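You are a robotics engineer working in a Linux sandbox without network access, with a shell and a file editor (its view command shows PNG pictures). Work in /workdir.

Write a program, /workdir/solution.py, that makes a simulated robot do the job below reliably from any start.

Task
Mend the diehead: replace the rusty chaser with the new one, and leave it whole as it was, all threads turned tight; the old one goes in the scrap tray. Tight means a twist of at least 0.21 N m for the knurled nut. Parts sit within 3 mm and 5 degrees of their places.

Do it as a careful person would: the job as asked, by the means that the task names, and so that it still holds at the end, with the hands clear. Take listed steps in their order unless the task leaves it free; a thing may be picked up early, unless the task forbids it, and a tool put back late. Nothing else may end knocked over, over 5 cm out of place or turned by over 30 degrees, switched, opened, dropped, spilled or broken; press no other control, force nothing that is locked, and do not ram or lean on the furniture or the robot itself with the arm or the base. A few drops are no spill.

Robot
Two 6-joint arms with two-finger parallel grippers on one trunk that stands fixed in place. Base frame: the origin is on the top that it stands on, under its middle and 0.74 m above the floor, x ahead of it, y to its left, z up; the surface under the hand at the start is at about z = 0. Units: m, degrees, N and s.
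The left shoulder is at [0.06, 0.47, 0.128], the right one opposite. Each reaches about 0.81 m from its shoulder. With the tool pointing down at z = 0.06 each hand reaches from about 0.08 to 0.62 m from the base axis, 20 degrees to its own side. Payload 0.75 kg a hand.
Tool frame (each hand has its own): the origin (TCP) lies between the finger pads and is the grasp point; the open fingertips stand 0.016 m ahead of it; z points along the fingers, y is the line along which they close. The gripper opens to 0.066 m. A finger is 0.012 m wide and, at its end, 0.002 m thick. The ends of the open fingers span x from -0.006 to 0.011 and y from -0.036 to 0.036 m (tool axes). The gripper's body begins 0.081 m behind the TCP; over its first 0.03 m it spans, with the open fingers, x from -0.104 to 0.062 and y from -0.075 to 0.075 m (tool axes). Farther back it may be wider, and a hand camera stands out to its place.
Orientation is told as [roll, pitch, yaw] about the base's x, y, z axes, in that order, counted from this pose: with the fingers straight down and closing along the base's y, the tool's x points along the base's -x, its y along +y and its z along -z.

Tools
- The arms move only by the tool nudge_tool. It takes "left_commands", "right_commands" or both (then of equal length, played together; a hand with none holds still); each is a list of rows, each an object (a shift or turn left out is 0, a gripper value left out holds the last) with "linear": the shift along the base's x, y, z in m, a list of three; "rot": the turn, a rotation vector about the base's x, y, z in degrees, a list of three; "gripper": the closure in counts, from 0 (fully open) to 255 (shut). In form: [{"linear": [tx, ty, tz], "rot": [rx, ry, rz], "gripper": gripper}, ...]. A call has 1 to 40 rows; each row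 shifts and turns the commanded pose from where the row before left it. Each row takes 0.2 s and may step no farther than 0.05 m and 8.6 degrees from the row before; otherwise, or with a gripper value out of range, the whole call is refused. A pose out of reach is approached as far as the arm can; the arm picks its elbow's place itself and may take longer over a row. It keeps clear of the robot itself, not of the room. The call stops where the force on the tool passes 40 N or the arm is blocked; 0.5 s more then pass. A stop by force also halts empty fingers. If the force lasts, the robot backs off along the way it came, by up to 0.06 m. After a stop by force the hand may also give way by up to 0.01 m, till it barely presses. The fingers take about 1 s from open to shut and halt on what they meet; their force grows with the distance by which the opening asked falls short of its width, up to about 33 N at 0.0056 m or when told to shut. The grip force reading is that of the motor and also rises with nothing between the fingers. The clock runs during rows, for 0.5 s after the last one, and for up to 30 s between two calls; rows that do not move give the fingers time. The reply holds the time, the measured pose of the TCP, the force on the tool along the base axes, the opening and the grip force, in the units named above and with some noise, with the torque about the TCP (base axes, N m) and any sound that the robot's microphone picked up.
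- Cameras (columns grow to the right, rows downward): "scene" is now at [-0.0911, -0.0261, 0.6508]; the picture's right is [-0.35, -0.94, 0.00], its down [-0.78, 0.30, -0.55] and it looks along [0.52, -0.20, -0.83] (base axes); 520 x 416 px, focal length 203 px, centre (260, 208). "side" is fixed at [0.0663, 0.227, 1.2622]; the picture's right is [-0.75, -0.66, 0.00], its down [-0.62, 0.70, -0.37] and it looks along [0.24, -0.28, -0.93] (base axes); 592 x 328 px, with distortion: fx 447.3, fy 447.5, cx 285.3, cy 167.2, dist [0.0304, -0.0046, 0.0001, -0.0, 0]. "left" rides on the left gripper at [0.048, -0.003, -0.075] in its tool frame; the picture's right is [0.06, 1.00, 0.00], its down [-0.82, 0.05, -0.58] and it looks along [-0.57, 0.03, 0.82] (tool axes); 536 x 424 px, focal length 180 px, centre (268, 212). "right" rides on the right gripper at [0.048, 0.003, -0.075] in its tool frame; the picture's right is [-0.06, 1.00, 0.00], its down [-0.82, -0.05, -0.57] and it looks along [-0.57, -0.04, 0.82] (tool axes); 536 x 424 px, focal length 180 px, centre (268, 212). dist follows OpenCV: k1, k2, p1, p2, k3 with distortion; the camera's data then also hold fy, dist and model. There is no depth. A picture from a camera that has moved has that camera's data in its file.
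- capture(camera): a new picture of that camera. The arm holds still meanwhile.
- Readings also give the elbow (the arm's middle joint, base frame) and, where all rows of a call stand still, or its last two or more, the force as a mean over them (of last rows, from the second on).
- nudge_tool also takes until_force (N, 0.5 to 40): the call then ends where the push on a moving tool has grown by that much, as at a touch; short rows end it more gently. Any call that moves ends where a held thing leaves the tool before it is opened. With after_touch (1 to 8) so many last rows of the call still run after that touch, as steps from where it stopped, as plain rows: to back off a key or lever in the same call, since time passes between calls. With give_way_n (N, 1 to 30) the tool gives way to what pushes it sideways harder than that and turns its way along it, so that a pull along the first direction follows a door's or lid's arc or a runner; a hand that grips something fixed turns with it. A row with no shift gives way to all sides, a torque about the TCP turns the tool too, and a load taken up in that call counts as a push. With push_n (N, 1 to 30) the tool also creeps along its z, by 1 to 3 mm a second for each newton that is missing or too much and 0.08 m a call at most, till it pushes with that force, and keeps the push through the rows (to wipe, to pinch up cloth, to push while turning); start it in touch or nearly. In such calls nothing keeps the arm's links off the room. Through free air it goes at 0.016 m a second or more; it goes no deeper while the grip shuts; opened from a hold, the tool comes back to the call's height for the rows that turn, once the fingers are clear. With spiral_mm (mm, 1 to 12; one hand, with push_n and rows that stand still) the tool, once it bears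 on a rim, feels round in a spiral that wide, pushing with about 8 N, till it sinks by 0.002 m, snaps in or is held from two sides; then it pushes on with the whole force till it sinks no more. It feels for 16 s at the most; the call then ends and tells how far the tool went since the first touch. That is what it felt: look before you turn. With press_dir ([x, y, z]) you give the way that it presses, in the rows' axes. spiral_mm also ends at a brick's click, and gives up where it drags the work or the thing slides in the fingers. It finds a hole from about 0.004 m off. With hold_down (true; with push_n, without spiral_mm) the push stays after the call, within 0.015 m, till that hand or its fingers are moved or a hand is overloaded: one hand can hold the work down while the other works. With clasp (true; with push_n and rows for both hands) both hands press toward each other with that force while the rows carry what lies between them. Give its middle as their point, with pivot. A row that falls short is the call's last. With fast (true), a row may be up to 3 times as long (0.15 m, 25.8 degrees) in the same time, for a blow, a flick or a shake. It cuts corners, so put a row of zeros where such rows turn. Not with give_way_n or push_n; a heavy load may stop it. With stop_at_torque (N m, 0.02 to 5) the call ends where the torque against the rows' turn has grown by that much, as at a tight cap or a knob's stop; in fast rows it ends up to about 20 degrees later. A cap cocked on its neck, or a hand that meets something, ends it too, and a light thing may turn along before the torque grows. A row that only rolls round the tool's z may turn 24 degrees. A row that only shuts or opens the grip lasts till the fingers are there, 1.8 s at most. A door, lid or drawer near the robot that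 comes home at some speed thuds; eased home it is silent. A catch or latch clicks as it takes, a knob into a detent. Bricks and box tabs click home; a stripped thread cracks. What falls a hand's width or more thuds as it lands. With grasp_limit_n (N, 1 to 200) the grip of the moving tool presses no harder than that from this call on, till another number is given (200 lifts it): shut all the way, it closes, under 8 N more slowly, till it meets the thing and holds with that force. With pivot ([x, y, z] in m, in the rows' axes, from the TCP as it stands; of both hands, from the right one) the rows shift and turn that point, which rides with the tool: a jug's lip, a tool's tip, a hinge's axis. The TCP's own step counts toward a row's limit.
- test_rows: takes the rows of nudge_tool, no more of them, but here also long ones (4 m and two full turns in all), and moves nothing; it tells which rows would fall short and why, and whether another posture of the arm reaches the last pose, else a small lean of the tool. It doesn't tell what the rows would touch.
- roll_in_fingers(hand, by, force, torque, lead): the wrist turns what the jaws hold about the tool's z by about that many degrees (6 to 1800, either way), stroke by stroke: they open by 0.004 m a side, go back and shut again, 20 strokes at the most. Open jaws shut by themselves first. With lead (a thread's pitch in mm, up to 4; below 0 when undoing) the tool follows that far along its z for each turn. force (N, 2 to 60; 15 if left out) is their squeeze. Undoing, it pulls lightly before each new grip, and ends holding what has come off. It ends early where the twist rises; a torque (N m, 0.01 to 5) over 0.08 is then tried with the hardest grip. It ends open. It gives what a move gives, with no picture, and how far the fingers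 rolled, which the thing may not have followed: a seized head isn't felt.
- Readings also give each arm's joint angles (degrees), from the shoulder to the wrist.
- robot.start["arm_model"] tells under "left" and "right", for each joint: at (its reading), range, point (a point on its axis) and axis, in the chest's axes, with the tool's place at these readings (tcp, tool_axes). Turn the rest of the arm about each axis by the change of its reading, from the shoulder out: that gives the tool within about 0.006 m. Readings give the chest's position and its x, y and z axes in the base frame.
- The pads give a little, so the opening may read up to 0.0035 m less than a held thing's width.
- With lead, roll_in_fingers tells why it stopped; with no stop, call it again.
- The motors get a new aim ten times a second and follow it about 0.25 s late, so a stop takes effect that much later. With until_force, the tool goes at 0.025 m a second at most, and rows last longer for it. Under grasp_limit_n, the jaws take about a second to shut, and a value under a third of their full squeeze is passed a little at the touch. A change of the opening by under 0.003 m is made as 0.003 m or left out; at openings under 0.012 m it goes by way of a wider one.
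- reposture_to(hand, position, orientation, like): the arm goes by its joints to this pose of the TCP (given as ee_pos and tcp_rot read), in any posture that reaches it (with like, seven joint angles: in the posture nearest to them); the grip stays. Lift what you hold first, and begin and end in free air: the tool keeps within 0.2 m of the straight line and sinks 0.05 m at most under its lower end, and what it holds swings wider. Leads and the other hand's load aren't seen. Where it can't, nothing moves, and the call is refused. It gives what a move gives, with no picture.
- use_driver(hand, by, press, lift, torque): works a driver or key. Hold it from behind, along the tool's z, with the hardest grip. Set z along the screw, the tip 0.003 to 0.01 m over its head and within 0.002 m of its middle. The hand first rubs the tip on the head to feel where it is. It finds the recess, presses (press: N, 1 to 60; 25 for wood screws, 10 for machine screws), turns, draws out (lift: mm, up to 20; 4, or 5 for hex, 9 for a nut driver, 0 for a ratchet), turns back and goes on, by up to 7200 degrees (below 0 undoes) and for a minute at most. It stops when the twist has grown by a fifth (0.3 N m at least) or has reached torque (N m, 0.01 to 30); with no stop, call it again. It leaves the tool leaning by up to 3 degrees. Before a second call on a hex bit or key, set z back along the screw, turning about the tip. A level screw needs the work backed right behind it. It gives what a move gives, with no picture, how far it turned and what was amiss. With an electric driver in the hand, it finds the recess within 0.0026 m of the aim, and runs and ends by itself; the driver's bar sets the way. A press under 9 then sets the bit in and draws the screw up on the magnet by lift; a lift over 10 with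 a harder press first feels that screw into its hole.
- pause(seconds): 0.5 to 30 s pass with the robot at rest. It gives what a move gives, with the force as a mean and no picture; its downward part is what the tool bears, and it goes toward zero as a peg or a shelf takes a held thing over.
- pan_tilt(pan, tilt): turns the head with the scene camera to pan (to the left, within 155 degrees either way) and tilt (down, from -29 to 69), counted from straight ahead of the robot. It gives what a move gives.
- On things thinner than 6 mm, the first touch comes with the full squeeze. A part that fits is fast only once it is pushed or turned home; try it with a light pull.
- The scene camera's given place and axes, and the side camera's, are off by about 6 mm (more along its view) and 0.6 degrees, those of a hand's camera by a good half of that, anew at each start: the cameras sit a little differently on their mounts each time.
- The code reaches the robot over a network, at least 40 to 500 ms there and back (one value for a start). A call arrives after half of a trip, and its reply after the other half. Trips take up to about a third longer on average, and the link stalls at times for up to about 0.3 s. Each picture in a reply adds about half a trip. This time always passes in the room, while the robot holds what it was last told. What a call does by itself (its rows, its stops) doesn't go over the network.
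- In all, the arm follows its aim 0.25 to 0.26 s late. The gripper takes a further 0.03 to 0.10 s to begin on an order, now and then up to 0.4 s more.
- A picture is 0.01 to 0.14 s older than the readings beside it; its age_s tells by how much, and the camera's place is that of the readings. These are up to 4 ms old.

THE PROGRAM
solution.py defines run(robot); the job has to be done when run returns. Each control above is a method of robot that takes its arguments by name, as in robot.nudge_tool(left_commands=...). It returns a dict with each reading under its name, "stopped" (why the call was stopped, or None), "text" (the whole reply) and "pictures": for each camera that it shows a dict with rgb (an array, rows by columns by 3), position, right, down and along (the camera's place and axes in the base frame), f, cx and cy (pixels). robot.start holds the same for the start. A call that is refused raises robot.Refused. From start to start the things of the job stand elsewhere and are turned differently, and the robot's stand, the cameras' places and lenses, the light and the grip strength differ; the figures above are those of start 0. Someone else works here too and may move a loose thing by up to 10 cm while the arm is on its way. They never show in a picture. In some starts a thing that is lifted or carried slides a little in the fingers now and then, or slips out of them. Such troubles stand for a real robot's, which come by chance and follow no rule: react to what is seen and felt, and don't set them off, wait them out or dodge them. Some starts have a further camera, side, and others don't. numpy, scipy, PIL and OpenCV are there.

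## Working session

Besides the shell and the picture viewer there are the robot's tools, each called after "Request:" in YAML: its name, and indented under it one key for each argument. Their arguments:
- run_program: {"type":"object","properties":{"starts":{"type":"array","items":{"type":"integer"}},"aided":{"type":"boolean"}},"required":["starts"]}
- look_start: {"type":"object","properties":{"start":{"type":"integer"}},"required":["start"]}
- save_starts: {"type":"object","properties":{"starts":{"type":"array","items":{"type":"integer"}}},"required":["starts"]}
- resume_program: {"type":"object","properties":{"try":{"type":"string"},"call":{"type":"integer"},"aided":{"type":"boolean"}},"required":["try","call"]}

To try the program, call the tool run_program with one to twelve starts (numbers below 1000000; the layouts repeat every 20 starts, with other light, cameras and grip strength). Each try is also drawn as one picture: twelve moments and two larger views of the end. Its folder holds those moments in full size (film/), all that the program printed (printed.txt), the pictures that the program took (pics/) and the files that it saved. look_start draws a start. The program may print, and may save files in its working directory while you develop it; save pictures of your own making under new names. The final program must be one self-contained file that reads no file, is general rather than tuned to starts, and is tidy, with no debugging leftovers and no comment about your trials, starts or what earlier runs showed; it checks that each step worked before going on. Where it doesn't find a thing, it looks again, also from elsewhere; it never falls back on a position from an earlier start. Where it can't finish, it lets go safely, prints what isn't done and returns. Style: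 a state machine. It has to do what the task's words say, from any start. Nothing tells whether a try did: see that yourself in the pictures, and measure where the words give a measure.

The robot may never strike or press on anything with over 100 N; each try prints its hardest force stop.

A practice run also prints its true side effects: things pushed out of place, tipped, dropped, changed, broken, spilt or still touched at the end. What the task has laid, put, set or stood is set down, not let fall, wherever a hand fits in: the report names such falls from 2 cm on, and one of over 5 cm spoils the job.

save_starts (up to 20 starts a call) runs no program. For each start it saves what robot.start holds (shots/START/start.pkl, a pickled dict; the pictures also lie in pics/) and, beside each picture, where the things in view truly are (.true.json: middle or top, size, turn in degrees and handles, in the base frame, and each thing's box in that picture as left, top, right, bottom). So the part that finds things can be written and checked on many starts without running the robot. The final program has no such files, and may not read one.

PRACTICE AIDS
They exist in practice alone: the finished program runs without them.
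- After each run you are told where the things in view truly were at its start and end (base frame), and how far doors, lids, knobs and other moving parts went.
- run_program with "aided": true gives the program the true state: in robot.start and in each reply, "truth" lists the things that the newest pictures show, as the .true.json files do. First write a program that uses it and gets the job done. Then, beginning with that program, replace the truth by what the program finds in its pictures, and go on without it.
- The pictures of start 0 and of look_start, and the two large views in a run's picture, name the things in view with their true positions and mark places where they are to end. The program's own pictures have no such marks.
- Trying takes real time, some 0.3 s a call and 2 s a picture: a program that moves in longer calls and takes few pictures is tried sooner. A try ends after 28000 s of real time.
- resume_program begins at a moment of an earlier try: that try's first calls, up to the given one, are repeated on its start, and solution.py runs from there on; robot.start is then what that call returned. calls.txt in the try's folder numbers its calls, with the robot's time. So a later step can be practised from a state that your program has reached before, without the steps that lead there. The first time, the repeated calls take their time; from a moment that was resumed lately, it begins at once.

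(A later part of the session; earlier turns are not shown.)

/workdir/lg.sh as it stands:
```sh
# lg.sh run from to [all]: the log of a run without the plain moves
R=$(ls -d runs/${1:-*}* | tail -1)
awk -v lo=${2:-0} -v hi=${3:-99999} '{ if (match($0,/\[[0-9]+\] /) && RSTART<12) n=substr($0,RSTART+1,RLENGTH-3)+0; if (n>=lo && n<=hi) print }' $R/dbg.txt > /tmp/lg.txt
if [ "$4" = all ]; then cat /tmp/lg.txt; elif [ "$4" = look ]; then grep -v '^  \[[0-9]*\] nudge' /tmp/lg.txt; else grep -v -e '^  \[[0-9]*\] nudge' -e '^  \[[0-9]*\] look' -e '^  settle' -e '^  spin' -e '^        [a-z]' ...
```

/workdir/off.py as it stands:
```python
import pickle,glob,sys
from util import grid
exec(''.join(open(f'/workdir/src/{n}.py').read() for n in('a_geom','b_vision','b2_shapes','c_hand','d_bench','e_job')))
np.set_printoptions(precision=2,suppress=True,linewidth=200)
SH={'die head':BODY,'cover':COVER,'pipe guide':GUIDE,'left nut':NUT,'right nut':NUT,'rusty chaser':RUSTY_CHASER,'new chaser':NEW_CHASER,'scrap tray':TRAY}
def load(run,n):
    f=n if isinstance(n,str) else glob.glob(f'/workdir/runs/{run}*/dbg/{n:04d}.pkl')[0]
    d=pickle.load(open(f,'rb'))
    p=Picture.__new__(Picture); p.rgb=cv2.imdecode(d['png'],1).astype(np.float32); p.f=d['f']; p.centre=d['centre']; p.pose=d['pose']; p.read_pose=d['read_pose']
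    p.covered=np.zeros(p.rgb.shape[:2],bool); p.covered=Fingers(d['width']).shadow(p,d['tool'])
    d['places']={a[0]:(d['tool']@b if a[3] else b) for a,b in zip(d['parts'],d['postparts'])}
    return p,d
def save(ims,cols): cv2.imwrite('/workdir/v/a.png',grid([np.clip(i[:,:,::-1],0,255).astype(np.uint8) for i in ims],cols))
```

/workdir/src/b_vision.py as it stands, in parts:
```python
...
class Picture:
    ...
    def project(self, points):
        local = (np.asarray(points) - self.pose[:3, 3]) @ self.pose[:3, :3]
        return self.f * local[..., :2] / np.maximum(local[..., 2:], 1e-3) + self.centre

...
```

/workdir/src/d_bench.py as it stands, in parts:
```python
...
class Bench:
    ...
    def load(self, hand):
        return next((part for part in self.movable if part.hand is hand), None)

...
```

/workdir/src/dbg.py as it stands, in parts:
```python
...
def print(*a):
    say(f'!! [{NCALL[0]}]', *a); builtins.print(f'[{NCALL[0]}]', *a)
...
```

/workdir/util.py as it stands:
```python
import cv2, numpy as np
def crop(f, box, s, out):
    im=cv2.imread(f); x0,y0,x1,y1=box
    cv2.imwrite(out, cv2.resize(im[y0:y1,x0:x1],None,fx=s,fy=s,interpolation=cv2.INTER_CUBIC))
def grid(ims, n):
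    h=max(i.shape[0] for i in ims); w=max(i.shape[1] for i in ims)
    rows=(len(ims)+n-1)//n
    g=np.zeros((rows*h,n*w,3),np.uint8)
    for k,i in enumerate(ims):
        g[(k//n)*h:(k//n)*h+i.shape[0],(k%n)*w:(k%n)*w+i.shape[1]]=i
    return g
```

Request:
run_program:
  starts: [1,2,3,4,6,7,9,10,11,12,13,14]
  aided: true

```text
start 1: the program ran to its end; ended at 1020 s after 521 calls; force stops 1, the hardest at 46 N; side effects: none; picture: runs/024_start1/film.png
truly, at the start (base frame, m): chaser middle [0.381, -0.041, 0.045], turned -45.0 degrees; chaser middle [0.381, 0.007, 0.045], turned 45.0 degrees; new chaser middle [0.414, 0.11, 0.015], turned -137.0 degrees; die head cover middle [0.357, -0.017, 0.07], turned -90.0 degrees; pipe guide middle [0.357, -0.017, 0.077], turned -90.0 degrees; knurled nut middle [0.357, 0.028, 0.086], turned -90.0 degrees; knurled nut middle [0.357, -0.062, 0.086], turned -90.0 degrees; scrap tray top [0.269, -0.188, 0.004], turned -77.0 degrees; stop rod middle [0.424, 0.2, 0.059], turned -90.0 degrees; planet pin middle [0.25, 0.185, 0.036], turned -90.0 degrees; taper shank middle [0.337, 0.24, 0.047], turned -90.0 degrees; planet pin middle [0.25, 0.232, 0.036], turned -90.0 degrees; sun gear spindle middle [0.424, 0.28, 0.058], turned -90.0 degrees; planet pin middle [0.25, 0.279, 0.036], turned -90.0 degrees; scrap tray middle [0.269, -0.188, 0.015], turned -77.0 degrees; rod buffer middle [0.25, 0.332, 0.023], turned -90.0 degrees
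truly, at the end (base frame, m): chaser middle [0.381, -0.041, 0.045], turned -45.0 degrees; chaser middle [0.381, 0.007, 0.045], turned 45.0 degrees; new chaser middle [0.333, 0.007, 0.045], turned 135.0 degrees; chaser middle [0.333, -0.041, 0.045], turned -135.0 degrees; die head cover middle [0.357, -0.016, 0.071], turned -90.0 degrees; pipe guide middle [0.124, -0.164, 0.014], turned -91.0 degrees; knurled nut middle [0.357, 0.028, 0.086], turned 95.0 degrees; knurled nut middle [0.211, -0.243, 0.02], turned 167.0 degrees; rusty chaser middle [0.27, -0.187, 0.019], turned -77.0 degrees; scrap tray top [0.269, -0.187, 0.004], turned -76.0 degrees; scrap tray middle [0.269, -0.187, 0.015], turned -76.0 degrees; blue banded die middle [0.27, -0.31, 0.011], turned -90.0 degrees; planet pin middle [0.25, 0.279, 0.036], turned -90.0 degrees; rod buffer middle [0.25, 0.332, 0.023], turned -90.0 degrees; red ringed tap middle [0.272, -0.394, 0.054], turned -90.0 degrees; thrust collar middle [0.25, 0.388, 0.016], turned -90.0 degrees
[511] fit_nuts: the right hand was stopped: stopped in row 4 (right hand): the held thing left the tool; the commanded pose is now the measured one
[513] LOST right nut last [-204. -246.] [([0.0, 45.0, 86.0], 95.0, 0), ([-146.0, -226.0, 20.0], 167.0, 180)]
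[521] END toppled t=1020 cpu=24

start 2: the program ran to its end; ended at 1489 s after 822 calls; force stops 1, the hardest at 40 N; side effects: none; picture: runs/024_start2/film.png
truly, at the start (base frame, m): chaser middle [0.381, -0.041, 0.045], turned -45.0 degrees; chaser middle [0.381, 0.007, 0.045], turned 45.0 degrees; new chaser middle [0.212, 0.079, 0.015], turned 116.0 degrees; die head cover middle [0.357, -0.017, 0.07], turned -90.0 degrees; pipe guide middle [0.357, -0.017, 0.077], turned -90.0 degrees; knurled nut middle [0.357, 0.028, 0.086], turned -90.0 degrees; knurled nut middle [0.357, -0.062, 0.086], turned -90.0 degrees; scrap tray top [0.393, -0.191, 0.004], turned -98.0 degrees; stop rod middle [0.424, 0.2, 0.059], turned -90.0 degrees; planet pin middle [0.25, 0.185, 0.036], turned -90.0 degrees; taper shank middle [0.337, 0.24, 0.047], turned -90.0 degrees; planet pin middle [0.25, 0.232, 0.036], turned -90.0 degrees; sun gear spindle middle [0.424, 0.28, 0.058], turned -90.0 degrees; planet pin middle [0.25, 0.279, 0.036], turned -90.0 degrees; scrap tray middle [0.393, -0.191, 0.015], turned -98.0 degrees; blue ringed tap middle [0.337, -0.394, 0.064], turned -90.0 degrees
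truly, at the end (base frame, m): chaser middle [0.381, -0.041, 0.045], turned -45.0 degrees; chaser middle [0.381, 0.007, 0.045], turned 45.0 degrees; new chaser middle [0.076, 0.157, 0.015], turned 114.0 degrees; chaser middle [0.333, -0.041, 0.045], turned -135.0 degrees; die head cover middle [0.147, -0.274, 0.011], turned -90.0 degrees; pipe guide middle [0.263, -0.159, 0.014], turned -90.0 degrees; knurled nut middle [0.145, 0.158, 0.02], turned -8.0 degrees; knurled nut middle [0.171, -0.16, 0.02], turned 33.0 degrees; rusty chaser middle [0.393, -0.191, 0.019], turned 82.0 degrees; scrap tray top [0.393, -0.191, 0.004], turned -98.0 degrees; planet pin middle [0.25, 0.185, 0.036], turned -90.0 degrees; red ringed tap middle [0.272, -0.394, 0.054], turned -90.0 degrees; planet pin middle [0.25, 0.232, 0.036], turned -90.0 degrees; blue ringed tap middle [0.337, -0.394, 0.064], turned -90.0 degrees; planet pin middle [0.25, 0.279, 0.036], turned -90.0 degrees; blue banded die middle [0.27, -0.31, 0.011], turned -90.0 degrees
[393] find_teeth: the new chaser's teeth can't be made out
[483] find_teeth: the new chaser's teeth can't be made out
[573] find_teeth: the new chaser's teeth can't be made out
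[660] find_teeth: the new chaser's teeth can't be made out
[750] find_teeth: the new chaser's teeth can't be made out
[822] find_teeth: the new chaser isn't where it was
[822] END find_teeth t=1488 cpu=37

start 3: the program ran to its end; ended at 1250 s after 668 calls; force stops 0; side effects: none; picture: runs/024_start3/film.png
truly, at the start (base frame, m): chaser middle [0.331, 0.059, 0.045], turned -45.0 degrees; chaser middle [0.331, 0.107, 0.045], turned 45.0 degrees; new chaser middle [0.17, 0.069, 0.015], turned 163.0 degrees; die head cover middle [0.307, 0.083, 0.07], turned -90.0 degrees; pipe guide middle [0.307, 0.083, 0.077], turned -90.0 degrees; knurled nut middle [0.307, 0.128, 0.086], turned -90.0 degrees; knurled nut middle [0.307, 0.038, 0.086], turned -90.0 degrees; rusty chaser middle [0.283, 0.107, 0.045], turned 135.0 degrees; scrap tray top [0.371, -0.099, 0.004], turned -98.0 degrees; scrap tray middle [0.371, -0.099, 0.015], turned -98.0 degrees; stop rod middle [0.374, 0.3, 0.059], turned -90.0 degrees; green banded die middle [0.369, -0.21, 0.009], turned -90.0 degrees; red banded die middle [0.294, -0.21, 0.007], turned -90.0 degrees; planet pin middle [0.2, 0.285, 0.036], turned -90.0 degrees; taper shank middle [0.287, 0.34, 0.047], turned -90.0 degrees; yellow banded die middle [0.444, -0.21, 0.006], turned -90.0 degrees
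truly, at the end (base frame, m): chaser middle [0.331, 0.059, 0.045], turned -45.0 degrees; new chaser middle [0.283, 0.107, 0.045], turned 135.0 degrees; chaser middle [0.283, 0.059, 0.045], turned -135.0 degrees; die head cover middle [0.307, 0.083, 0.07], turned -90.0 degrees; pipe guide middle [0.307, 0.082, 0.077], turned -90.0 degrees; knurled nut middle [0.307, 0.128, 0.086], turned 180.0 degrees; knurled nut middle [0.307, 0.038, 0.086], turned 179.0 degrees; rusty chaser middle [0.371, -0.099, 0.019], turned 172.0 degrees; scrap tray top [0.371, -0.099, 0.004], turned -98.0 degrees; blue ringed tap middle [0.287, -0.294, 0.064], turned -90.0 degrees; red ringed tap middle [0.222, -0.294, 0.054], turned -90.0 degrees; taper shank middle [0.287, 0.34, 0.047], turned -90.0 degrees; planet pin middle [0.2, 0.379, 0.036], turned -90.0 degrees; planet pin middle [0.2, 0.332, 0.036], turned -90.0 degrees; planet pin middle [0.2, 0.285, 0.036], turned -90.0 degrees; stop rod middle [0.374, 0.3, 0.059], turned -90.0 degrees
[374] find_teeth: the new chaser's teeth can't be made out
[668] END finished t=1250 cpu=24

start 4: the program ran to its end; ended at 1366 s after 719 calls; force stops 0; side effects: none; picture: runs/024_start4/film.png
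truly, at the start (base frame, m): chaser middle [0.381, 0.009, 0.045], turned -45.0 degrees; chaser middle [0.381, 0.057, 0.045], turned 45.0 degrees; new chaser middle [0.47, 0.11, 0.015], turned -10.0 degrees; die head cover middle [0.357, 0.033, 0.07], turned -90.0 degrees; pipe guide middle [0.357, 0.033, 0.077], turned -90.0 degrees; knurled nut middle [0.357, 0.078, 0.086], turned -90.0 degrees; knurled nut middle [0.357, -0.012, 0.086], turned -90.0 degrees; scrap tray top [0.226, -0.126, 0.004], turned -65.0 degrees; scrap tray middle [0.226, -0.126, 0.015], turned -65.0 degrees; red banded die middle [0.344, -0.26, 0.007], turned -90.0 degrees; blue ringed tap middle [0.337, -0.344, 0.064], turned -90.0 degrees; blue banded die middle [0.27, -0.26, 0.011], turned -90.0 degrees; red ringed tap middle [0.272, -0.344, 0.054], turned -90.0 degrees; green banded die middle [0.419, -0.26, 0.009], turned -90.0 degrees; planet pin middle [0.25, 0.235, 0.036], turned -90.0 degrees; yellow ringed tap middle [0.402, -0.344, 0.049], turned -90.0 degrees
truly, at the end (base frame, m): chaser middle [0.381, 0.009, 0.045], turned -45.0 degrees; new chaser middle [0.333, 0.057, 0.045], turned 135.0 degrees; chaser middle [0.333, 0.009, 0.045], turned -135.0 degrees; die head cover middle [0.357, 0.033, 0.07], turned -90.0 degrees; pipe guide middle [0.357, 0.033, 0.077], turned -87.0 degrees; knurled nut middle [0.357, 0.078, 0.086], turned 171.0 degrees; knurled nut middle [0.357, -0.012, 0.086], turned 114.0 degrees; rusty chaser middle [0.226, -0.127, 0.019], turned -64.0 degrees; scrap tray top [0.226, -0.126, 0.004], turned -65.0 degrees; red ringed tap middle [0.272, -0.344, 0.054], turned -90.0 degrees; blue ringed tap middle [0.337, -0.344, 0.064], turned -90.0 degrees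; planet pin middle [0.25, 0.329, 0.036], turned -90.0 degrees; planet pin middle [0.25, 0.282, 0.036], turned -90.0 degrees; rod buffer middle [0.25, 0.382, 0.023], turned -90.0 degrees; taper shank middle [0.337, 0.29, 0.047], turned -90.0 degrees; thrust collar middle [0.25, 0.438, 0.016], turned -90.0 degrees
[719] END finished t=1366 cpu=32

start 6: the program ran to its end; ended at 1378 s after 688 calls; force stops 0; side effects: none; picture: runs/024_start6/film.png
truly, at the start (base frame, m): chaser middle [0.331, 0.009, 0.045], turned -45.0 degrees; chaser middle [0.331, 0.057, 0.045], turned 45.0 degrees; new chaser middle [0.344, -0.1, 0.015], turned -173.0 degrees; chaser middle [0.283, 0.009, 0.045], turned -135.0 degrees; die head cover middle [0.307, 0.033, 0.07], turned -90.0 degrees; pipe guide middle [0.307, 0.033, 0.077], turned -90.0 degrees; knurled nut middle [0.307, 0.078, 0.086], turned -90.0 degrees; knurled nut middle [0.307, -0.012, 0.086], turned -90.0 degrees; scrap tray top [0.214, -0.12, 0.004], turned -107.0 degrees; stop rod middle [0.374, 0.25, 0.059], turned -90.0 degrees; scrap tray middle [0.214, -0.12, 0.015], turned -107.0 degrees; red banded die middle [0.294, -0.26, 0.007], turned -90.0 degrees; green banded die middle [0.369, -0.26, 0.009], turned -90.0 degrees; blue ringed tap middle [0.287, -0.344, 0.064], turned -90.0 degrees; taper shank middle [0.287, 0.29, 0.047], turned -90.0 degrees; planet pin middle [0.2, 0.235, 0.036], turned -90.0 degrees
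truly, at the end (base frame, m): chaser middle [0.331, 0.009, 0.045], turned -45.0 degrees; chaser middle [0.331, 0.057, 0.045], turned 45.0 degrees; new chaser middle [0.283, 0.057, 0.045], turned 135.0 degrees; chaser middle [0.283, 0.009, 0.045], turned -135.0 degrees; die head cover middle [0.307, 0.033, 0.07], turned -90.0 degrees; pipe guide middle [0.307, 0.033, 0.077], turned -88.0 degrees; knurled nut middle [0.307, 0.078, 0.086], turned 176.0 degrees; knurled nut middle [0.307, -0.012, 0.086], turned 111.0 degrees; rusty chaser middle [0.216, -0.119, 0.019], turned 162.0 degrees; scrap tray top [0.214, -0.12, 0.004], turned -107.0 degrees; blue ringed tap middle [0.287, -0.344, 0.064], turned -90.0 degrees; red ringed tap middle [0.222, -0.344, 0.054], turned -90.0 degrees; planet pin middle [0.2, 0.329, 0.036], turned -90.0 degrees; taper shank middle [0.287, 0.29, 0.047], turned -90.0 degrees; yellow ringed tap middle [0.352, -0.344, 0.049], turned -90.0 degrees; rod buffer middle [0.2, 0.382, 0.023], turned -90.0 degrees
[58] remove_guide: the left hand was stopped: stopped in row 6 (left hand): the held thing left the tool; the commanded pose is now the measured one
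[61] LOST pipe guide last [-1.  2.] [([0.0, 0.0, 77.0], -89.0, 0)]
[72] remove_guide: the left hand was stopped: stopped in row 9 (left hand): the held thing left the tool; the commanded pose is now the measured one
[75] LOST pipe guide last [0. 0.] [([0.0, 0.0, 77.0], -89.0, 0)]
[688] END finished t=1378 cpu=28

start 7: the program ran to its end; ended at 859 s after 428 calls; force stops 0; side effects: none; picture: runs/024_start7/film.png
truly, at the start (base frame, m): chaser middle [0.381, 0.009, 0.045], turned -45.0 degrees; chaser middle [0.381, 0.057, 0.045], turned 45.0 degrees; new chaser middle [0.253, 0.143, 0.015], turned -32.0 degrees; die head cover middle [0.357, 0.033, 0.07], turned -90.0 degrees; pipe guide middle [0.357, 0.033, 0.077], turned -90.0 degrees; knurled nut middle [0.357, 0.078, 0.086], turned -90.0 degrees; knurled nut middle [0.357, -0.012, 0.086], turned -90.0 degrees; scrap tray top [0.229, -0.139, 0.004], turned -81.0 degrees; planet pin middle [0.25, 0.235, 0.036], turned -90.0 degrees; stop rod middle [0.424, 0.25, 0.059], turned -90.0 degrees; taper shank middle [0.337, 0.29, 0.047], turned -90.0 degrees; planet pin middle [0.25, 0.282, 0.036], turned -90.0 degrees; planet pin middle [0.25, 0.329, 0.036], turned -90.0 degrees; scrap tray middle [0.229, -0.139, 0.015], turned -81.0 degrees; sun gear spindle middle [0.424, 0.33, 0.058], turned -90.0 degrees; red banded die middle [0.345, -0.26, 0.007], turned -90.0 degrees
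truly, at the end (base frame, m): chaser middle [0.381, 0.009, 0.045], turned -45.0 degrees; chaser middle [0.381, 0.057, 0.045], turned 45.0 degrees; new chaser middle [0.333, 0.057, 0.045], turned 135.0 degrees; chaser middle [0.333, 0.009, 0.045], turned -135.0 degrees; die head cover middle [0.357, 0.033, 0.071], turned -90.0 degrees; pipe guide middle [0.156, 0.159, 0.014], turned -90.0 degrees; knurled nut middle [0.242, 0.174, 0.013], turned -44.0 degrees; knurled nut middle [0.377, -0.162, 0.02], turned -15.0 degrees; rusty chaser middle [0.23, -0.139, 0.019], turned -82.0 degrees; scrap tray top [0.229, -0.139, 0.004], turned -81.0 degrees; stop rod middle [0.424, 0.25, 0.059], turned -90.0 degrees; taper shank middle [0.337, 0.29, 0.047], turned -90.0 degrees; red ringed tap middle [0.272, -0.344, 0.054], turned -90.0 degrees; planet pin middle [0.25, 0.235, 0.036], turned -90.0 degrees; blue ringed tap middle [0.337, -0.344, 0.064], turned -90.0 degrees; planet pin middle [0.25, 0.282, 0.036], turned -90.0 degrees
[417] fit_nuts: the left nut isn't where it was
[420] LOST left nut last [-21. 127.] [([-115.0, 141.0, 13.0], -44.0, 76), ([20.0, -195.0, 20.0], -15.0, 0)]
[428] END toppled t=859 cpu=28

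start 9: the program ran to its end; ended at 1292 s after 608 calls; force stops 0; side effects: none; picture: runs/024_start9/film.png
truly, at the start (base frame, m): chaser middle [0.331, 0.009, 0.045], turned -45.0 degrees; chaser middle [0.331, 0.057, 0.045], turned 45.0 degrees; new chaser middle [0.366, 0.172, 0.015], turned -129.0 degrees; die head cover middle [0.307, 0.033, 0.07], turned -90.0 degrees; pipe guide middle [0.307, 0.033, 0.077], turned -90.0 degrees; knurled nut middle [0.307, 0.078, 0.086], turned -90.0 degrees; knurled nut middle [0.307, -0.012, 0.086], turned -90.0 degrees; rusty chaser middle [0.283, 0.057, 0.045], turned 135.0 degrees; scrap tray top [0.3, -0.125, 0.004], turned -88.0 degrees; stop rod middle [0.374, 0.25, 0.059], turned -90.0 degrees; scrap tray middle [0.3, -0.125, 0.015], turned -88.0 degrees; taper shank middle [0.287, 0.29, 0.047], turned -90.0 degrees; planet pin middle [0.2, 0.235, 0.036], turned -90.0 degrees; sun gear spindle middle [0.374, 0.33, 0.058], turned -90.0 degrees; green banded die middle [0.369, -0.26, 0.009], turned -90.0 degrees; planet pin middle [0.2, 0.282, 0.036], turned -90.0 degrees
truly, at the end (base frame, m): chaser middle [0.331, 0.009, 0.045], turned -45.0 degrees; chaser middle [0.331, 0.057, 0.045], turned 45.0 degrees; new chaser middle [0.283, 0.057, 0.045], turned 135.0 degrees; chaser middle [0.283, 0.009, 0.045], turned -135.0 degrees; die head cover middle [0.307, 0.033, 0.07], turned -90.0 degrees; pipe guide middle [0.308, 0.033, 0.077], turned -89.0 degrees; knurled nut middle [0.307, 0.078, 0.086], turned 172.0 degrees; knurled nut middle [0.307, -0.012, 0.086], turned 92.0 degrees; rusty chaser middle [0.302, -0.123, 0.019], turned -88.0 degrees; scrap tray top [0.3,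 -0.124, 0.004], turned -88.0 degrees; blue ringed tap middle [0.287, -0.344, 0.064], turned -90.0 degrees; red ringed tap middle [0.222, -0.344, 0.054], turned -90.0 degrees; planet pin middle [0.2, 0.329, 0.036], turned -90.0 degrees; planet pin middle [0.2, 0.282, 0.036], turned -90.0 degrees; taper shank middle [0.287, 0.29, 0.047], turned -90.0 degrees; rod buffer middle [0.2, 0.382, 0.023], turned -90.0 degrees
[608] END finished t=1292 cpu=23

start 10: the program ran to its end; ended at 1134 s after 596 calls; force stops 0; side effects: none; picture: runs/024_start10/film.png
truly, at the start (base frame, m): chaser middle [0.331, 0.009, 0.045], turned -45.0 degrees; chaser middle [0.331, 0.057, 0.045], turned 45.0 degrees; new chaser middle [0.424, 0.14, 0.015], turned 45.0 degrees; die head cover middle [0.307, 0.033, 0.07], turned -90.0 degrees; pipe guide middle [0.307, 0.033, 0.077], turned -90.0 degrees; knurled nut middle [0.307, 0.078, 0.086], turned -90.0 degrees; knurled nut middle [0.307, -0.012, 0.086], turned -90.0 degrees; scrap tray top [0.329, -0.146, 0.004], turned -96.0 degrees; stop rod middle [0.374, 0.25, 0.059], turned -90.0 degrees; taper shank middle [0.287, 0.29, 0.047], turned -90.0 degrees; scrap tray middle [0.329, -0.146, 0.015], turned -96.0 degrees; planet pin middle [0.2, 0.235, 0.036], turned -90.0 degrees; planet pin middle [0.2, 0.282, 0.036], turned -90.0 degrees; sun gear spindle middle [0.374, 0.33, 0.058], turned -90.0 degrees; green banded die middle [0.369, -0.26, 0.009], turned -90.0 degrees; red banded die middle [0.294, -0.26, 0.007], turned -90.0 degrees
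truly, at the end (base frame, m): chaser middle [0.331, 0.009, 0.045], turned -45.0 degrees; new chaser middle [0.283, 0.057, 0.045], turned 135.0 degrees; chaser middle [0.283, 0.009, 0.045], turned -135.0 degrees; die head cover middle [0.307, 0.033, 0.07], turned -90.0 degrees; pipe guide middle [0.307, 0.032, 0.077], turned -90.0 degrees; knurled nut middle [0.307, 0.078, 0.086], turned 169.0 degrees; knurled nut middle [0.307, -0.012, 0.086], turned 118.0 degrees; rusty chaser middle [0.33, -0.145, 0.019], turned 84.0 degrees; scrap tray top [0.329, -0.146, 0.004], turned -96.0 degrees; blue ringed tap middle [0.287, -0.344, 0.064], turned -90.0 degrees; red ringed tap middle [0.222, -0.344, 0.054], turned -90.0 degrees; taper shank middle [0.287, 0.29, 0.047], turned -90.0 degrees; planet pin middle [0.2, 0.329, 0.036], turned -90.0 degrees; yellow ringed tap middle [0.352, -0.344, 0.049], turned -90.0 degrees; rod buffer middle [0.2, 0.382, 0.023], turned -90.0 degrees; planet pin middle [0.2, 0.282, 0.036], turned -90.0 degrees
[596] END finished t=1134 cpu=21

start 11: the program ran to its end; ended at 1293 s after 611 calls; force stops 0; side effects: none; picture: runs/024_start11/film.png
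truly, at the start (base frame, m): chaser middle [0.331, 0.009, 0.045], turned -45.0 degrees; chaser middle [0.331, 0.057, 0.045], turned 45.0 degrees; new chaser middle [0.189, 0.129, 0.015], turned 34.0 degrees; die head cover middle [0.307, 0.033, 0.07], turned -90.0 degrees; pipe guide middle [0.307, 0.033, 0.077], turned -90.0 degrees; knurled nut middle [0.307, 0.078, 0.086], turned -90.0 degrees; knurled nut middle [0.307, -0.012, 0.086], turned -90.0 degrees; scrap tray top [0.361, -0.146, 0.004], turned -89.0 degrees; scrap tray middle [0.361, -0.146, 0.015], turned -89.0 degrees; stop rod middle [0.374, 0.25, 0.059], turned -90.0 degrees; green banded die middle [0.369, -0.26, 0.009], turned -90.0 degrees; red banded die middle [0.294, -0.26, 0.007], turned -90.0 degrees; blue ringed tap middle [0.287, -0.344, 0.064], turned -90.0 degrees; yellow ringed tap middle [0.352, -0.344, 0.049], turned -90.0 degrees; green ringed tap middle [0.417, -0.344, 0.061], turned -90.0 degrees; blue banded die middle [0.22, -0.26, 0.011], turned -90.0 degrees
truly, at the end (base frame, m): chaser middle [0.331, 0.009, 0.045], turned -45.0 degrees; new chaser middle [0.283, 0.057, 0.045], turned 135.0 degrees; chaser middle [0.283, 0.009, 0.045], turned -135.0 degrees; die head cover middle [0.307, 0.033, 0.07], turned -90.0 degrees; pipe guide middle [0.306, 0.033, 0.077], turned -89.0 degrees; knurled nut middle [0.307, 0.078, 0.086], turned 173.0 degrees; knurled nut middle [0.307, -0.012, 0.086], turned 102.0 degrees; rusty chaser middle [0.363, -0.144, 0.019], turned -89.0 degrees; scrap tray top [0.361, -0.146, 0.004], turned -89.0 degrees; blue ringed tap middle [0.287, -0.344, 0.064], turned -90.0 degrees; red ringed tap middle [0.222, -0.344, 0.054], turned -90.0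 degrees; planet pin middle [0.2, 0.329, 0.036], turned -90.0 degrees; taper shank middle [0.287, 0.29, 0.047], turned -90.0 degrees; rod buffer middle [0.2, 0.382, 0.023], turned -90.0 degrees; yellow ringed tap middle [0.352, -0.344, 0.049], turned -90.0 degrees; planet pin middle [0.2, 0.282, 0.036], turned -90.0 degrees
[611] END finished t=1293 cpu=23

start 12: the program ran to its end; ended at 1563 s after 670 calls; force stops 0; side effects: none; picture: runs/024_start12/film.png
truly, at the start (base frame, m): chaser middle [0.381, -0.041, 0.045], turned -45.0 degrees; chaser middle [0.381, 0.007, 0.045], turned 45.0 degrees; new chaser middle [0.219, 0.0, 0.015], turned -55.0 degrees; die head cover middle [0.357, -0.017, 0.07], turned -90.0 degrees; pipe guide middle [0.357, -0.017, 0.077], turned -90.0 degrees; knurled nut middle [0.357, 0.028, 0.086], turned -90.0 degrees; knurled nut middle [0.357, -0.062, 0.086], turned -90.0 degrees; scrap tray top [0.407, -0.18, 0.004], turned -82.0 degrees; stop rod middle [0.424, 0.2, 0.059], turned -90.0 degrees; taper shank middle [0.337, 0.24, 0.047], turned -90.0 degrees; planet pin middle [0.25, 0.185, 0.036], turned -90.0 degrees; planet pin middle [0.25, 0.232, 0.036], turned -90.0 degrees; sun gear spindle middle [0.424, 0.28, 0.058], turned -90.0 degrees; planet pin middle [0.25, 0.279, 0.036], turned -90.0 degrees; scrap tray middle [0.407, -0.18, 0.015], turned -82.0 degrees; blue ringed tap middle [0.337, -0.394, 0.064], turned -90.0 degrees
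truly, at the end (base frame, m): chaser middle [0.381, -0.041, 0.045], turned -45.0 degrees; chaser middle [0.381, 0.007, 0.045], turned 45.0 degrees; new chaser middle [0.333, 0.007, 0.045], turned 135.0 degrees; chaser middle [0.333, -0.041, 0.045], turned -135.0 degrees; die head cover middle [0.357, -0.017, 0.07], turned -90.0 degrees; pipe guide middle [0.358, -0.017, 0.077], turned -91.0 degrees; knurled nut middle [0.357, 0.028, 0.086], turned 1.0 degrees; knurled nut middle [0.357, -0.062, 0.086], turned 114.0 degrees; rusty chaser middle [0.409, -0.179, 0.019], turned -82.0 degrees; scrap tray top [0.407, -0.18, 0.004], turned -82.0 degrees; red ringed tap middle [0.272, -0.394, 0.054], turned -90.0 degrees; blue ringed tap middle [0.337, -0.394, 0.064], turned -90.0 degrees; rod buffer middle [0.25, 0.332, 0.023], turned -90.0 degrees; planet pin middle [0.25, 0.279, 0.036], turned -90.0 degrees; thrust collar middle [0.25, 0.388, 0.016], turned -90.0 degrees; flanged bush middle [0.25, 0.446, 0.021], turned -90.0 degrees
[670] END finished t=1563 cpu=23

start 13: the program ran to its end; ended at 1322 s after 598 calls; force stops 0; side effects: none; picture: runs/024_start13/film.png
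truly, at the start (base frame, m): chaser middle [0.331, 0.009, 0.045], turned -45.0 degrees; chaser middle [0.331, 0.057, 0.045], turned 45.0 degrees; new chaser middle [0.383, 0.178, 0.015], turned -167.0 degrees; die head cover middle [0.307, 0.033, 0.07], turned -90.0 degrees; pipe guide middle [0.307, 0.033, 0.077], turned -90.0 degrees; knurled nut middle [0.307, 0.078, 0.086], turned -90.0 degrees; knurled nut middle [0.307, -0.012, 0.086], turned -90.0 degrees; rusty chaser middle [0.283, 0.057, 0.045], turned 135.0 degrees; scrap tray top [0.354, -0.156, 0.004], turned -90.0 degrees; stop rod middle [0.374, 0.25, 0.059], turned -90.0 degrees; taper shank middle [0.287, 0.29, 0.047], turned -90.0 degrees; scrap tray middle [0.354, -0.156, 0.015], turned -90.0 degrees; planet pin middle [0.2, 0.235, 0.036], turned -90.0 degrees; planet pin middle [0.2, 0.282, 0.036], turned -90.0 degrees; sun gear spindle middle [0.374, 0.33, 0.058], turned -90.0 degrees; green banded die middle [0.369, -0.26, 0.009], turned -90.0 degrees
truly, at the end (base frame, m): chaser middle [0.331, 0.009, 0.045], turned -45.0 degrees; new chaser middle [0.283, 0.058, 0.045], turned 135.0 degrees; chaser middle [0.283, 0.009, 0.045], turned -135.0 degrees; die head cover middle [0.307, 0.033, 0.07], turned -90.0 degrees; pipe guide middle [0.307, 0.033, 0.077], turned -90.0 degrees; knurled nut middle [0.307, 0.078, 0.086], turned 177.0 degrees; knurled nut middle [0.307, -0.012, 0.086], turned -3.0 degrees; rusty chaser middle [0.356, -0.154, 0.019], turned 91.0 degrees; scrap tray top [0.354, -0.156, 0.004], turned -90.0 degrees; blue ringed tap middle [0.287, -0.344, 0.064], turned -90.0 degrees; red ringed tap middle [0.222, -0.344, 0.054], turned -90.0 degrees; planet pin middle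 [0.2, 0.329, 0.036], turned -90.0 degrees; taper shank middle [0.287, 0.29, 0.047], turned -90.0 degrees; rod buffer middle [0.2, 0.382, 0.023], turned -90.0 degrees; yellow ringed tap middle [0.352, -0.344, 0.049], turned -90.0 degrees; planet pin middle [0.2, 0.282, 0.036], turned -90.0 degrees
[598] END finished t=1322 cpu=23

start 14: the program ran to its end; ended at 778 s after 400 calls; force stops 4, the hardest at 45 N; side effects: none; picture: runs/024_start14/film.png
truly, at the start (base frame, m): chaser middle [0.381, -0.041, 0.045], turned -45.0 degrees; chaser middle [0.381, 0.007, 0.045], turned 45.0 degrees; new chaser middle [0.337, 0.114, 0.015], turned -21.0 degrees; die head cover middle [0.357, -0.017, 0.07], turned -90.0 degrees; pipe guide middle [0.357, -0.017, 0.077], turned -90.0 degrees; knurled nut middle [0.357, 0.028, 0.086], turned -90.0 degrees; knurled nut middle [0.357, -0.062, 0.086], turned -90.0 degrees; scrap tray top [0.318, -0.196, 0.004], turned -98.0 degrees; stop rod middle [0.424, 0.2, 0.059], turned -90.0 degrees; planet pin middle [0.25, 0.185, 0.036], turned -90.0 degrees; taper shank middle [0.337, 0.24, 0.047], turned -90.0 degrees; planet pin middle [0.25, 0.232, 0.036], turned -90.0 degrees; scrap tray middle [0.318, -0.196, 0.015], turned -98.0 degrees; planet pin middle [0.25, 0.279, 0.036], turned -90.0 degrees; sun gear spindle middle [0.424, 0.28, 0.058], turned -90.0 degrees; red banded die middle [0.344, -0.31, 0.007], turned -90.0 degrees
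truly, at the end (base frame, m): chaser middle [0.381, -0.041, 0.045], turned -45.0 degrees; chaser middle [0.381, 0.007, 0.045], turned 45.0 degrees; new chaser middle [0.331, 0.009, 0.05], turned 135.0 degrees; chaser middle [0.333, -0.041, 0.045], turned -135.0 degrees; die head cover middle [0.153, -0.281, 0.011], turned -90.0 degrees; pipe guide middle [0.191, -0.17, 0.014], turned -90.0 degrees; knurled nut middle [0.146, 0.152, 0.02], turned -15.0 degrees; knurled nut middle [0.1, -0.17, 0.02], turned 35.0 degrees; rusty chaser middle [0.32, -0.196, 0.019], turned 82.0 degrees; scrap tray top [0.318, -0.196, 0.004], turned -98.0 degrees; red ringed tap middle [0.272, -0.394, 0.054], turned -90.0 degrees; blue ringed tap middle [0.337, -0.394, 0.064], turned -90.0 degrees; planet pin middle [0.25, 0.185, 0.036], turned -90.0 degrees; scrap tray middle [0.318, -0.196, 0.015], turned -98.0 degrees; stop rod middle [0.424, 0.2, 0.059], turned -90.0 degrees; taper shank middle [0.337, 0.24, 0.047], turned -90.0 degrees
[347] fit_new_chaser: the new chaser doesn't sit right
[356] fit_new_chaser: the new chaser isn't where it was
[367] fit_new_chaser: the left hand was stopped: stopped in row 2 (left hand): the force on the tool passed its limit at 44 N (the readings are from after the stop); the commanded pose is now the measured one
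[378] fit_new_chaser: the left hand was stopped: stopped in row 2 (left hand): the force on the tool passed its limit at 43 N (the readings are from after the stop); the commanded pose is now the measured one
[389] fit_new_chaser: the left hand was stopped: stopped in row 2 (left hand): the force on the tool passed its limit at 45 N (the readings are from after the stop); the commanded pose is now the measured one
[400] fit_new_chaser: the left hand was stopped: stopped in row 2 (left hand): the force on the tool passed its limit at 45 N (the readings are from after the stop); the commanded pose is now the measured one
[400] END fit_new_chaser t=778 cpu=21
```

```bash
cd /workdir; grep -h -B6 -A2 "STOP.*force" runs/024_start1/dbg.txt | cut -c1-190 | head -24; echo; W=170 sh lg.sh 024_start1 500 512 all; echo;  W=170 sh lg.sh 024_start7 405 420 all
```

```text
  [254] nudge 4  t=554.7 r [0.152, -0.2567, 0.0729] [-0.3, 1.3, -161.1] F[-0.1, 0.1, 0.6] M[-0.09, 0.0, 0.02] w=0.0277 g=33.2
  [255] look r [-204. -246.   72.] d [ 0. -0.  0.] [ 0. -0.  0.] diehe:0/0 cover:0/0 right:22/23
       held right nut slide [-0.4 -0.1 -0.6] [ 0.  -0.5  0. ] | err [1. 0. 0.] Tyaw 33.0 Ttilt 0
  [256] nudge 5  t=556.6 r [0.1515, -0.257, 0.0433] [-0.5, 1.3, -161.3] F[-0.5, 0.6, 0.7] M[-0.09, 0.03, 0.02] w=0.0277 g=32.8
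  settle 0 [-0.6 -0.3  1.1] [-0.1  0.  -0.2]
  [257] nudge 8  t=558.7 r [0.1517, -0.2564, 0.0341] [-0.8, 1.4, -161.2] F[-0.9, -0.6, -0.1] M[0.06, -0.06, 0.03] w=0.0277 g=32.6
  STOP [257] stopped in row 8 (right hand): the force on the tool passed its limit at 46 N (the readings are from after the stop); the commanded pose is now the measured one [-0.9, -0.6, -0.
  * let_go right nut [ 0.   0.  -0.1] [0.1 0.  0. ] [-0.9, -0.6, -0.1]
  [258] nudge 1  t=559.6 r [0.1516, -0.2565, 0.0341] [-0.8, 1.4, -161.2] F[0.1, -0.8, -0.4] M[0.08, -0.08, 0.02] w=0.0277 g=32.7


  [405] nudge 2  t=815.2 l [0.3581, 0.0296, 0.1028] [2.2, 0.2, -87.9] F[1.0, -2.5, -7.3] M[-0.11, -0.01, 0.0] w=0.0526 g=32.9
  [406] nudge 2  t=816.4 l [0.358, 0.0295, 0.1028] [2.2, 0.3, -88.2] F[1.7, -2.2, -5.8] M[-0.03, -0.05, 0.01] w=0.0526 g=32.9
  settle 4 [ 0.5  0.3 -0.1] [ 0.2 -0.2 -0.5]
  [407] nudge 8  t=818.7 l [0.3573, 0.0292, 0.0967] [1.7, 0.7, -88.1] F[-3.2, 2.9, -5.1] M[-0.1, -0.04, 0.05] w=0.0526 g=32.6
  * [407] dip [-0.1 -0.1 71.9][-0.1  0.1][-3.2, 2.9, -5.1]
  [408] nudge 31  t=825.6 l [0.3573, 0.0292, 0.0948] [1.7, 0.9, -88.2] F[-1.3, 0.7, -5.1] M[-0.2, -0.05, 0.02] w=0.0526 g=33.0
  * [408] wiggle [-0.1 -0.1 70. ][-0.1  0.3][-1.3, 0.7, -5.1]
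  [409] nudge 11  t=828.5 l [0.3568, 0.0292, 0.0849] [1.7, 0.2, -87.7] F[1.7, -1.9, 6.3] M[0.23, -0.12, 0.1] w=0.0526 g=33.0
  * let_go cover [-0.5 -0.4  0.1] [-0.2  0.   0.2] [1.7, -1.9, 6.3]
  [410] nudge 1  t=829.4 l [0.3568, 0.0291, 0.0849] [1.7, 0.2, -87.7] F[2.6, -5.0, -0.9] M[0.05, -0.09, 0.0] w=0.0526 g=32.5
  [411] nudge 1  t=830.5 l [0.357, 0.0293, 0.0859] [1.8, 0.1, -87.7] F[2.3, -4.3, -0.5] M[0.08, 0.01, -0.01] w=0.0657 g=0.0
  [412] nudge 7  t=832.6 l [0.3582, 0.0278, 0.1243] [2.3, -0.7, -87.5] F[1.1, -1.2, -2.7] M[-0.1, -0.06, -0.01] w=0.0657 g=0.0
  [413] look l [  1.  -3. 124.] d [-0.  0.  0.] [0. 0. 0.] diehe:47/85 cover:108/121
        cover [-0.1 -0.  59.1] [-0.1 -0.1] yaw 0.3 | err [-0. -0. -1.] Tyaw -90.0 Ttilt 0
  * [413] sits cover True
CK 413 fit_nuts t=832.6 cpu=28
  [414] nudge 2  t=834.1 l [0.358, 0.028, 0.1409] [2.3, -0.8, -87.4] F[0.2, -1.1, -1.5] M[-0.11, -0.07, -0.01] w=0.0657 g=0.1
  [415] nudge 6  t=836.0 l [0.3378, 0.1593, 0.1421] [1.0, 1.5, -116.4] F[3.2, -3.0, 0.3] M[0.09, 0.09, 0.03] w=0.0477 g=0.1
  [416] nudge 5  t=837.7 l [0.3374, 0.1562, 0.0706] [1.3, 1.3, -117.2] F[-0.5, 0.1, 1.0] M[0.1, 0.08, 0.07] w=0.0477 g=0.0
  [417] look l [-20. 125.  70.] d [ 0.3  0.2 -0.2] [ 0.2 -0.1  0. ] diehe:47/49 cover:34/39 leftn:0/40
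        left nut [-20.6 126.6   0. ]  yaw -118.7 | err [ 94. -14.   7.] Tyaw -44.0 Ttilt 76
!! [417] fit_nuts: the left nut isn't where it was
CK 417 lost left nut
  [418] nudge 4  t=839.6 l [0.3377, 0.1564, 0.1411] [1.3, 1.6, -117.0] F[0.3, -0.7, -3.1] M[-0.07, -0.04, -0.04] w=0.0477 g=0.0
  [419] nudge 11  t=842.5 l [0.3174, 0.1794, 0.1699] [1.8, -1.0, -45.2] F[3.3, -3.3, -0.5] M[-0.08, -0.08, 0.03] w=0.0657 g=0.1
  [420] look l [-41. 148. 170.] d [ 0.1 -0.1  0.1] [0. 0. 0.] diehe:45/50 cover:74/82
!! [420] LOST left nut last [-21. 127.] [([-115.0, 141.0, 13.0], -44.0, 76), ([20.0, -195.0, 20.0], -15.0, 0)]
```

```bash
cd /workdir && W=200 sh lg.sh 024_start1 500 513 all | tail -22; sed -n 1,8p runs/024_start1/calls.txt | cut -c1-150; python3 - <<'E'
import pickle,glob
for run in ('024_start7','024_start1'):
  last=None
  for f in sorted(glob.glob(f'/workdir/runs/{run}/dbg/*.pkl')):
    d=pickle.load(open(f,'rb'))
    ts=[(t['centre'],t['yaw'],t['tilt']) for t in d['truth'] or [] if t['name']=='knurled nut']
    if int(f[-8:-4])>(380 if '7' in run else 500): print(run,f[-8:-4],ts)
E
```

```text
1 3.3 s nudge_tool
2 6.5 s nudge_tool
3 7.8 s pan_tilt
4 7.9 s capture
5 12.8 s nudge_tool
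6 12.9 s capture
7 16.6 s nudge_tool
8 16.8 s capture
024_start7 0385 [([0.336, 0.16, 0.02], -11.0, 0), ([0.377, -0.162, 0.02], -15.0, 0)]
024_start7 0389 [([0.336, 0.16, 0.02], -11.0, 0), ([0.377, -0.162, 0.02], -15.0, 0)]
024_start7 0392 [([0.336, 0.16, 0.02], -11.0, 0), ([0.377, -0.162, 0.02], -15.0, 0)]
024_start7 0396 [([0.336, 0.16, 0.02], -11.0, 0), ([0.377, -0.162, 0.02], -15.0, 0)]
024_start7 0399 [([0.336, 0.16, 0.02], -11.0, 0), ([0.377, -0.162, 0.02], -15.0, 0)]
024_start7 0401 [([0.336, 0.16, 0.02], -11.0, 0), ([0.377, -0.162, 0.02], -15.0, 0)]
024_start7 0413 [([0.336, 0.16, 0.02], -11.0, 0), ([0.377, -0.162, 0.02], -15.0, 0)]
024_start7 0417 [([0.242, 0.174, 0.013], -44.0, 76), ([0.377, -0.162, 0.02], -15.0, 0)]
024_start7 0420 [([0.242, 0.174, 0.013], -44.0, 76), ([0.377, -0.162, 0.02], -15.0, 0)]
024_start7 0422 [([0.242, 0.174, 0.013], -44.0, 76), ([0.377, -0.162, 0.02], -15.0, 0)]
024_start7 0424 [([0.242, 0.174, 0.013], -44.0, 76), ([0.377, -0.162, 0.02], -15.0, 0)]
024_start7 0426 [([0.242, 0.174, 0.013], -44.0, 76), ([0.377, -0.162, 0.02], -15.0, 0)]
024_start7 0428 [([0.242, 0.174, 0.013], -44.0, 76), ([0.377, -0.162, 0.02], -15.0, 0)]
024_start1 0501 [([0.357, 0.028, 0.086], 95.0, 0), ([0.152, -0.263, 0.02], 33.0, 0)]
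024_start1 0505 [([0.357, 0.028, 0.086], 95.0, 0), ([0.152, -0.263, 0.02], 33.0, 0)]
024_start1 0510 [([0.357, 0.028, 0.086], 95.0, 0), ([0.152, -0.263, 0.043], 33.0, 1)]
024_start1 0513 [([0.357, 0.028, 0.086], 95.0, 0), ([0.211, -0.243, 0.02], 167.0, 180)]
024_start1 0515 [([0.357, 0.028, 0.086], 95.0, 0), ([0.211, -0.243, 0.02], 167.0, 180)]
024_start1 0517 [([0.357, 0.028, 0.086], 95.0, 0), ([0.211, -0.243, 0.02], 167.0, 180)]
024_start1 0519 [([0.357, 0.028, 0.086], 95.0, 0), ([0.211, -0.243, 0.02], 167.0, 180)]
024_start1 0521 [([0.357, 0.028, 0.086], 95.0, 0), ([0.211, -0.243, 0.02], 167.0, 180)]
```

```bash
cd /workdir && cat > t7.py <<'E'
from off import *
ims=[]
for run,ns,c in (('024_start7',(420,422,424,426,428),(-0.115,0.141,0.013)),('024_start1',(513,515,517,519,521),(-0.146,-0.226,0.02))):
  for n in ns:
    p,d=load(run,n)
    u=p.project(np.array(c))
    im=cv2.getRectSubPix(p.rgb,(80,80),(float(u[0]),float(u[1])))
    ims.append(cv2.resize(im,None,fx=4,fy=4,interpolation=cv2.INTER_CUBIC))
save(ims,5)
E
python3 t7.py
```

```text
(no output)
```

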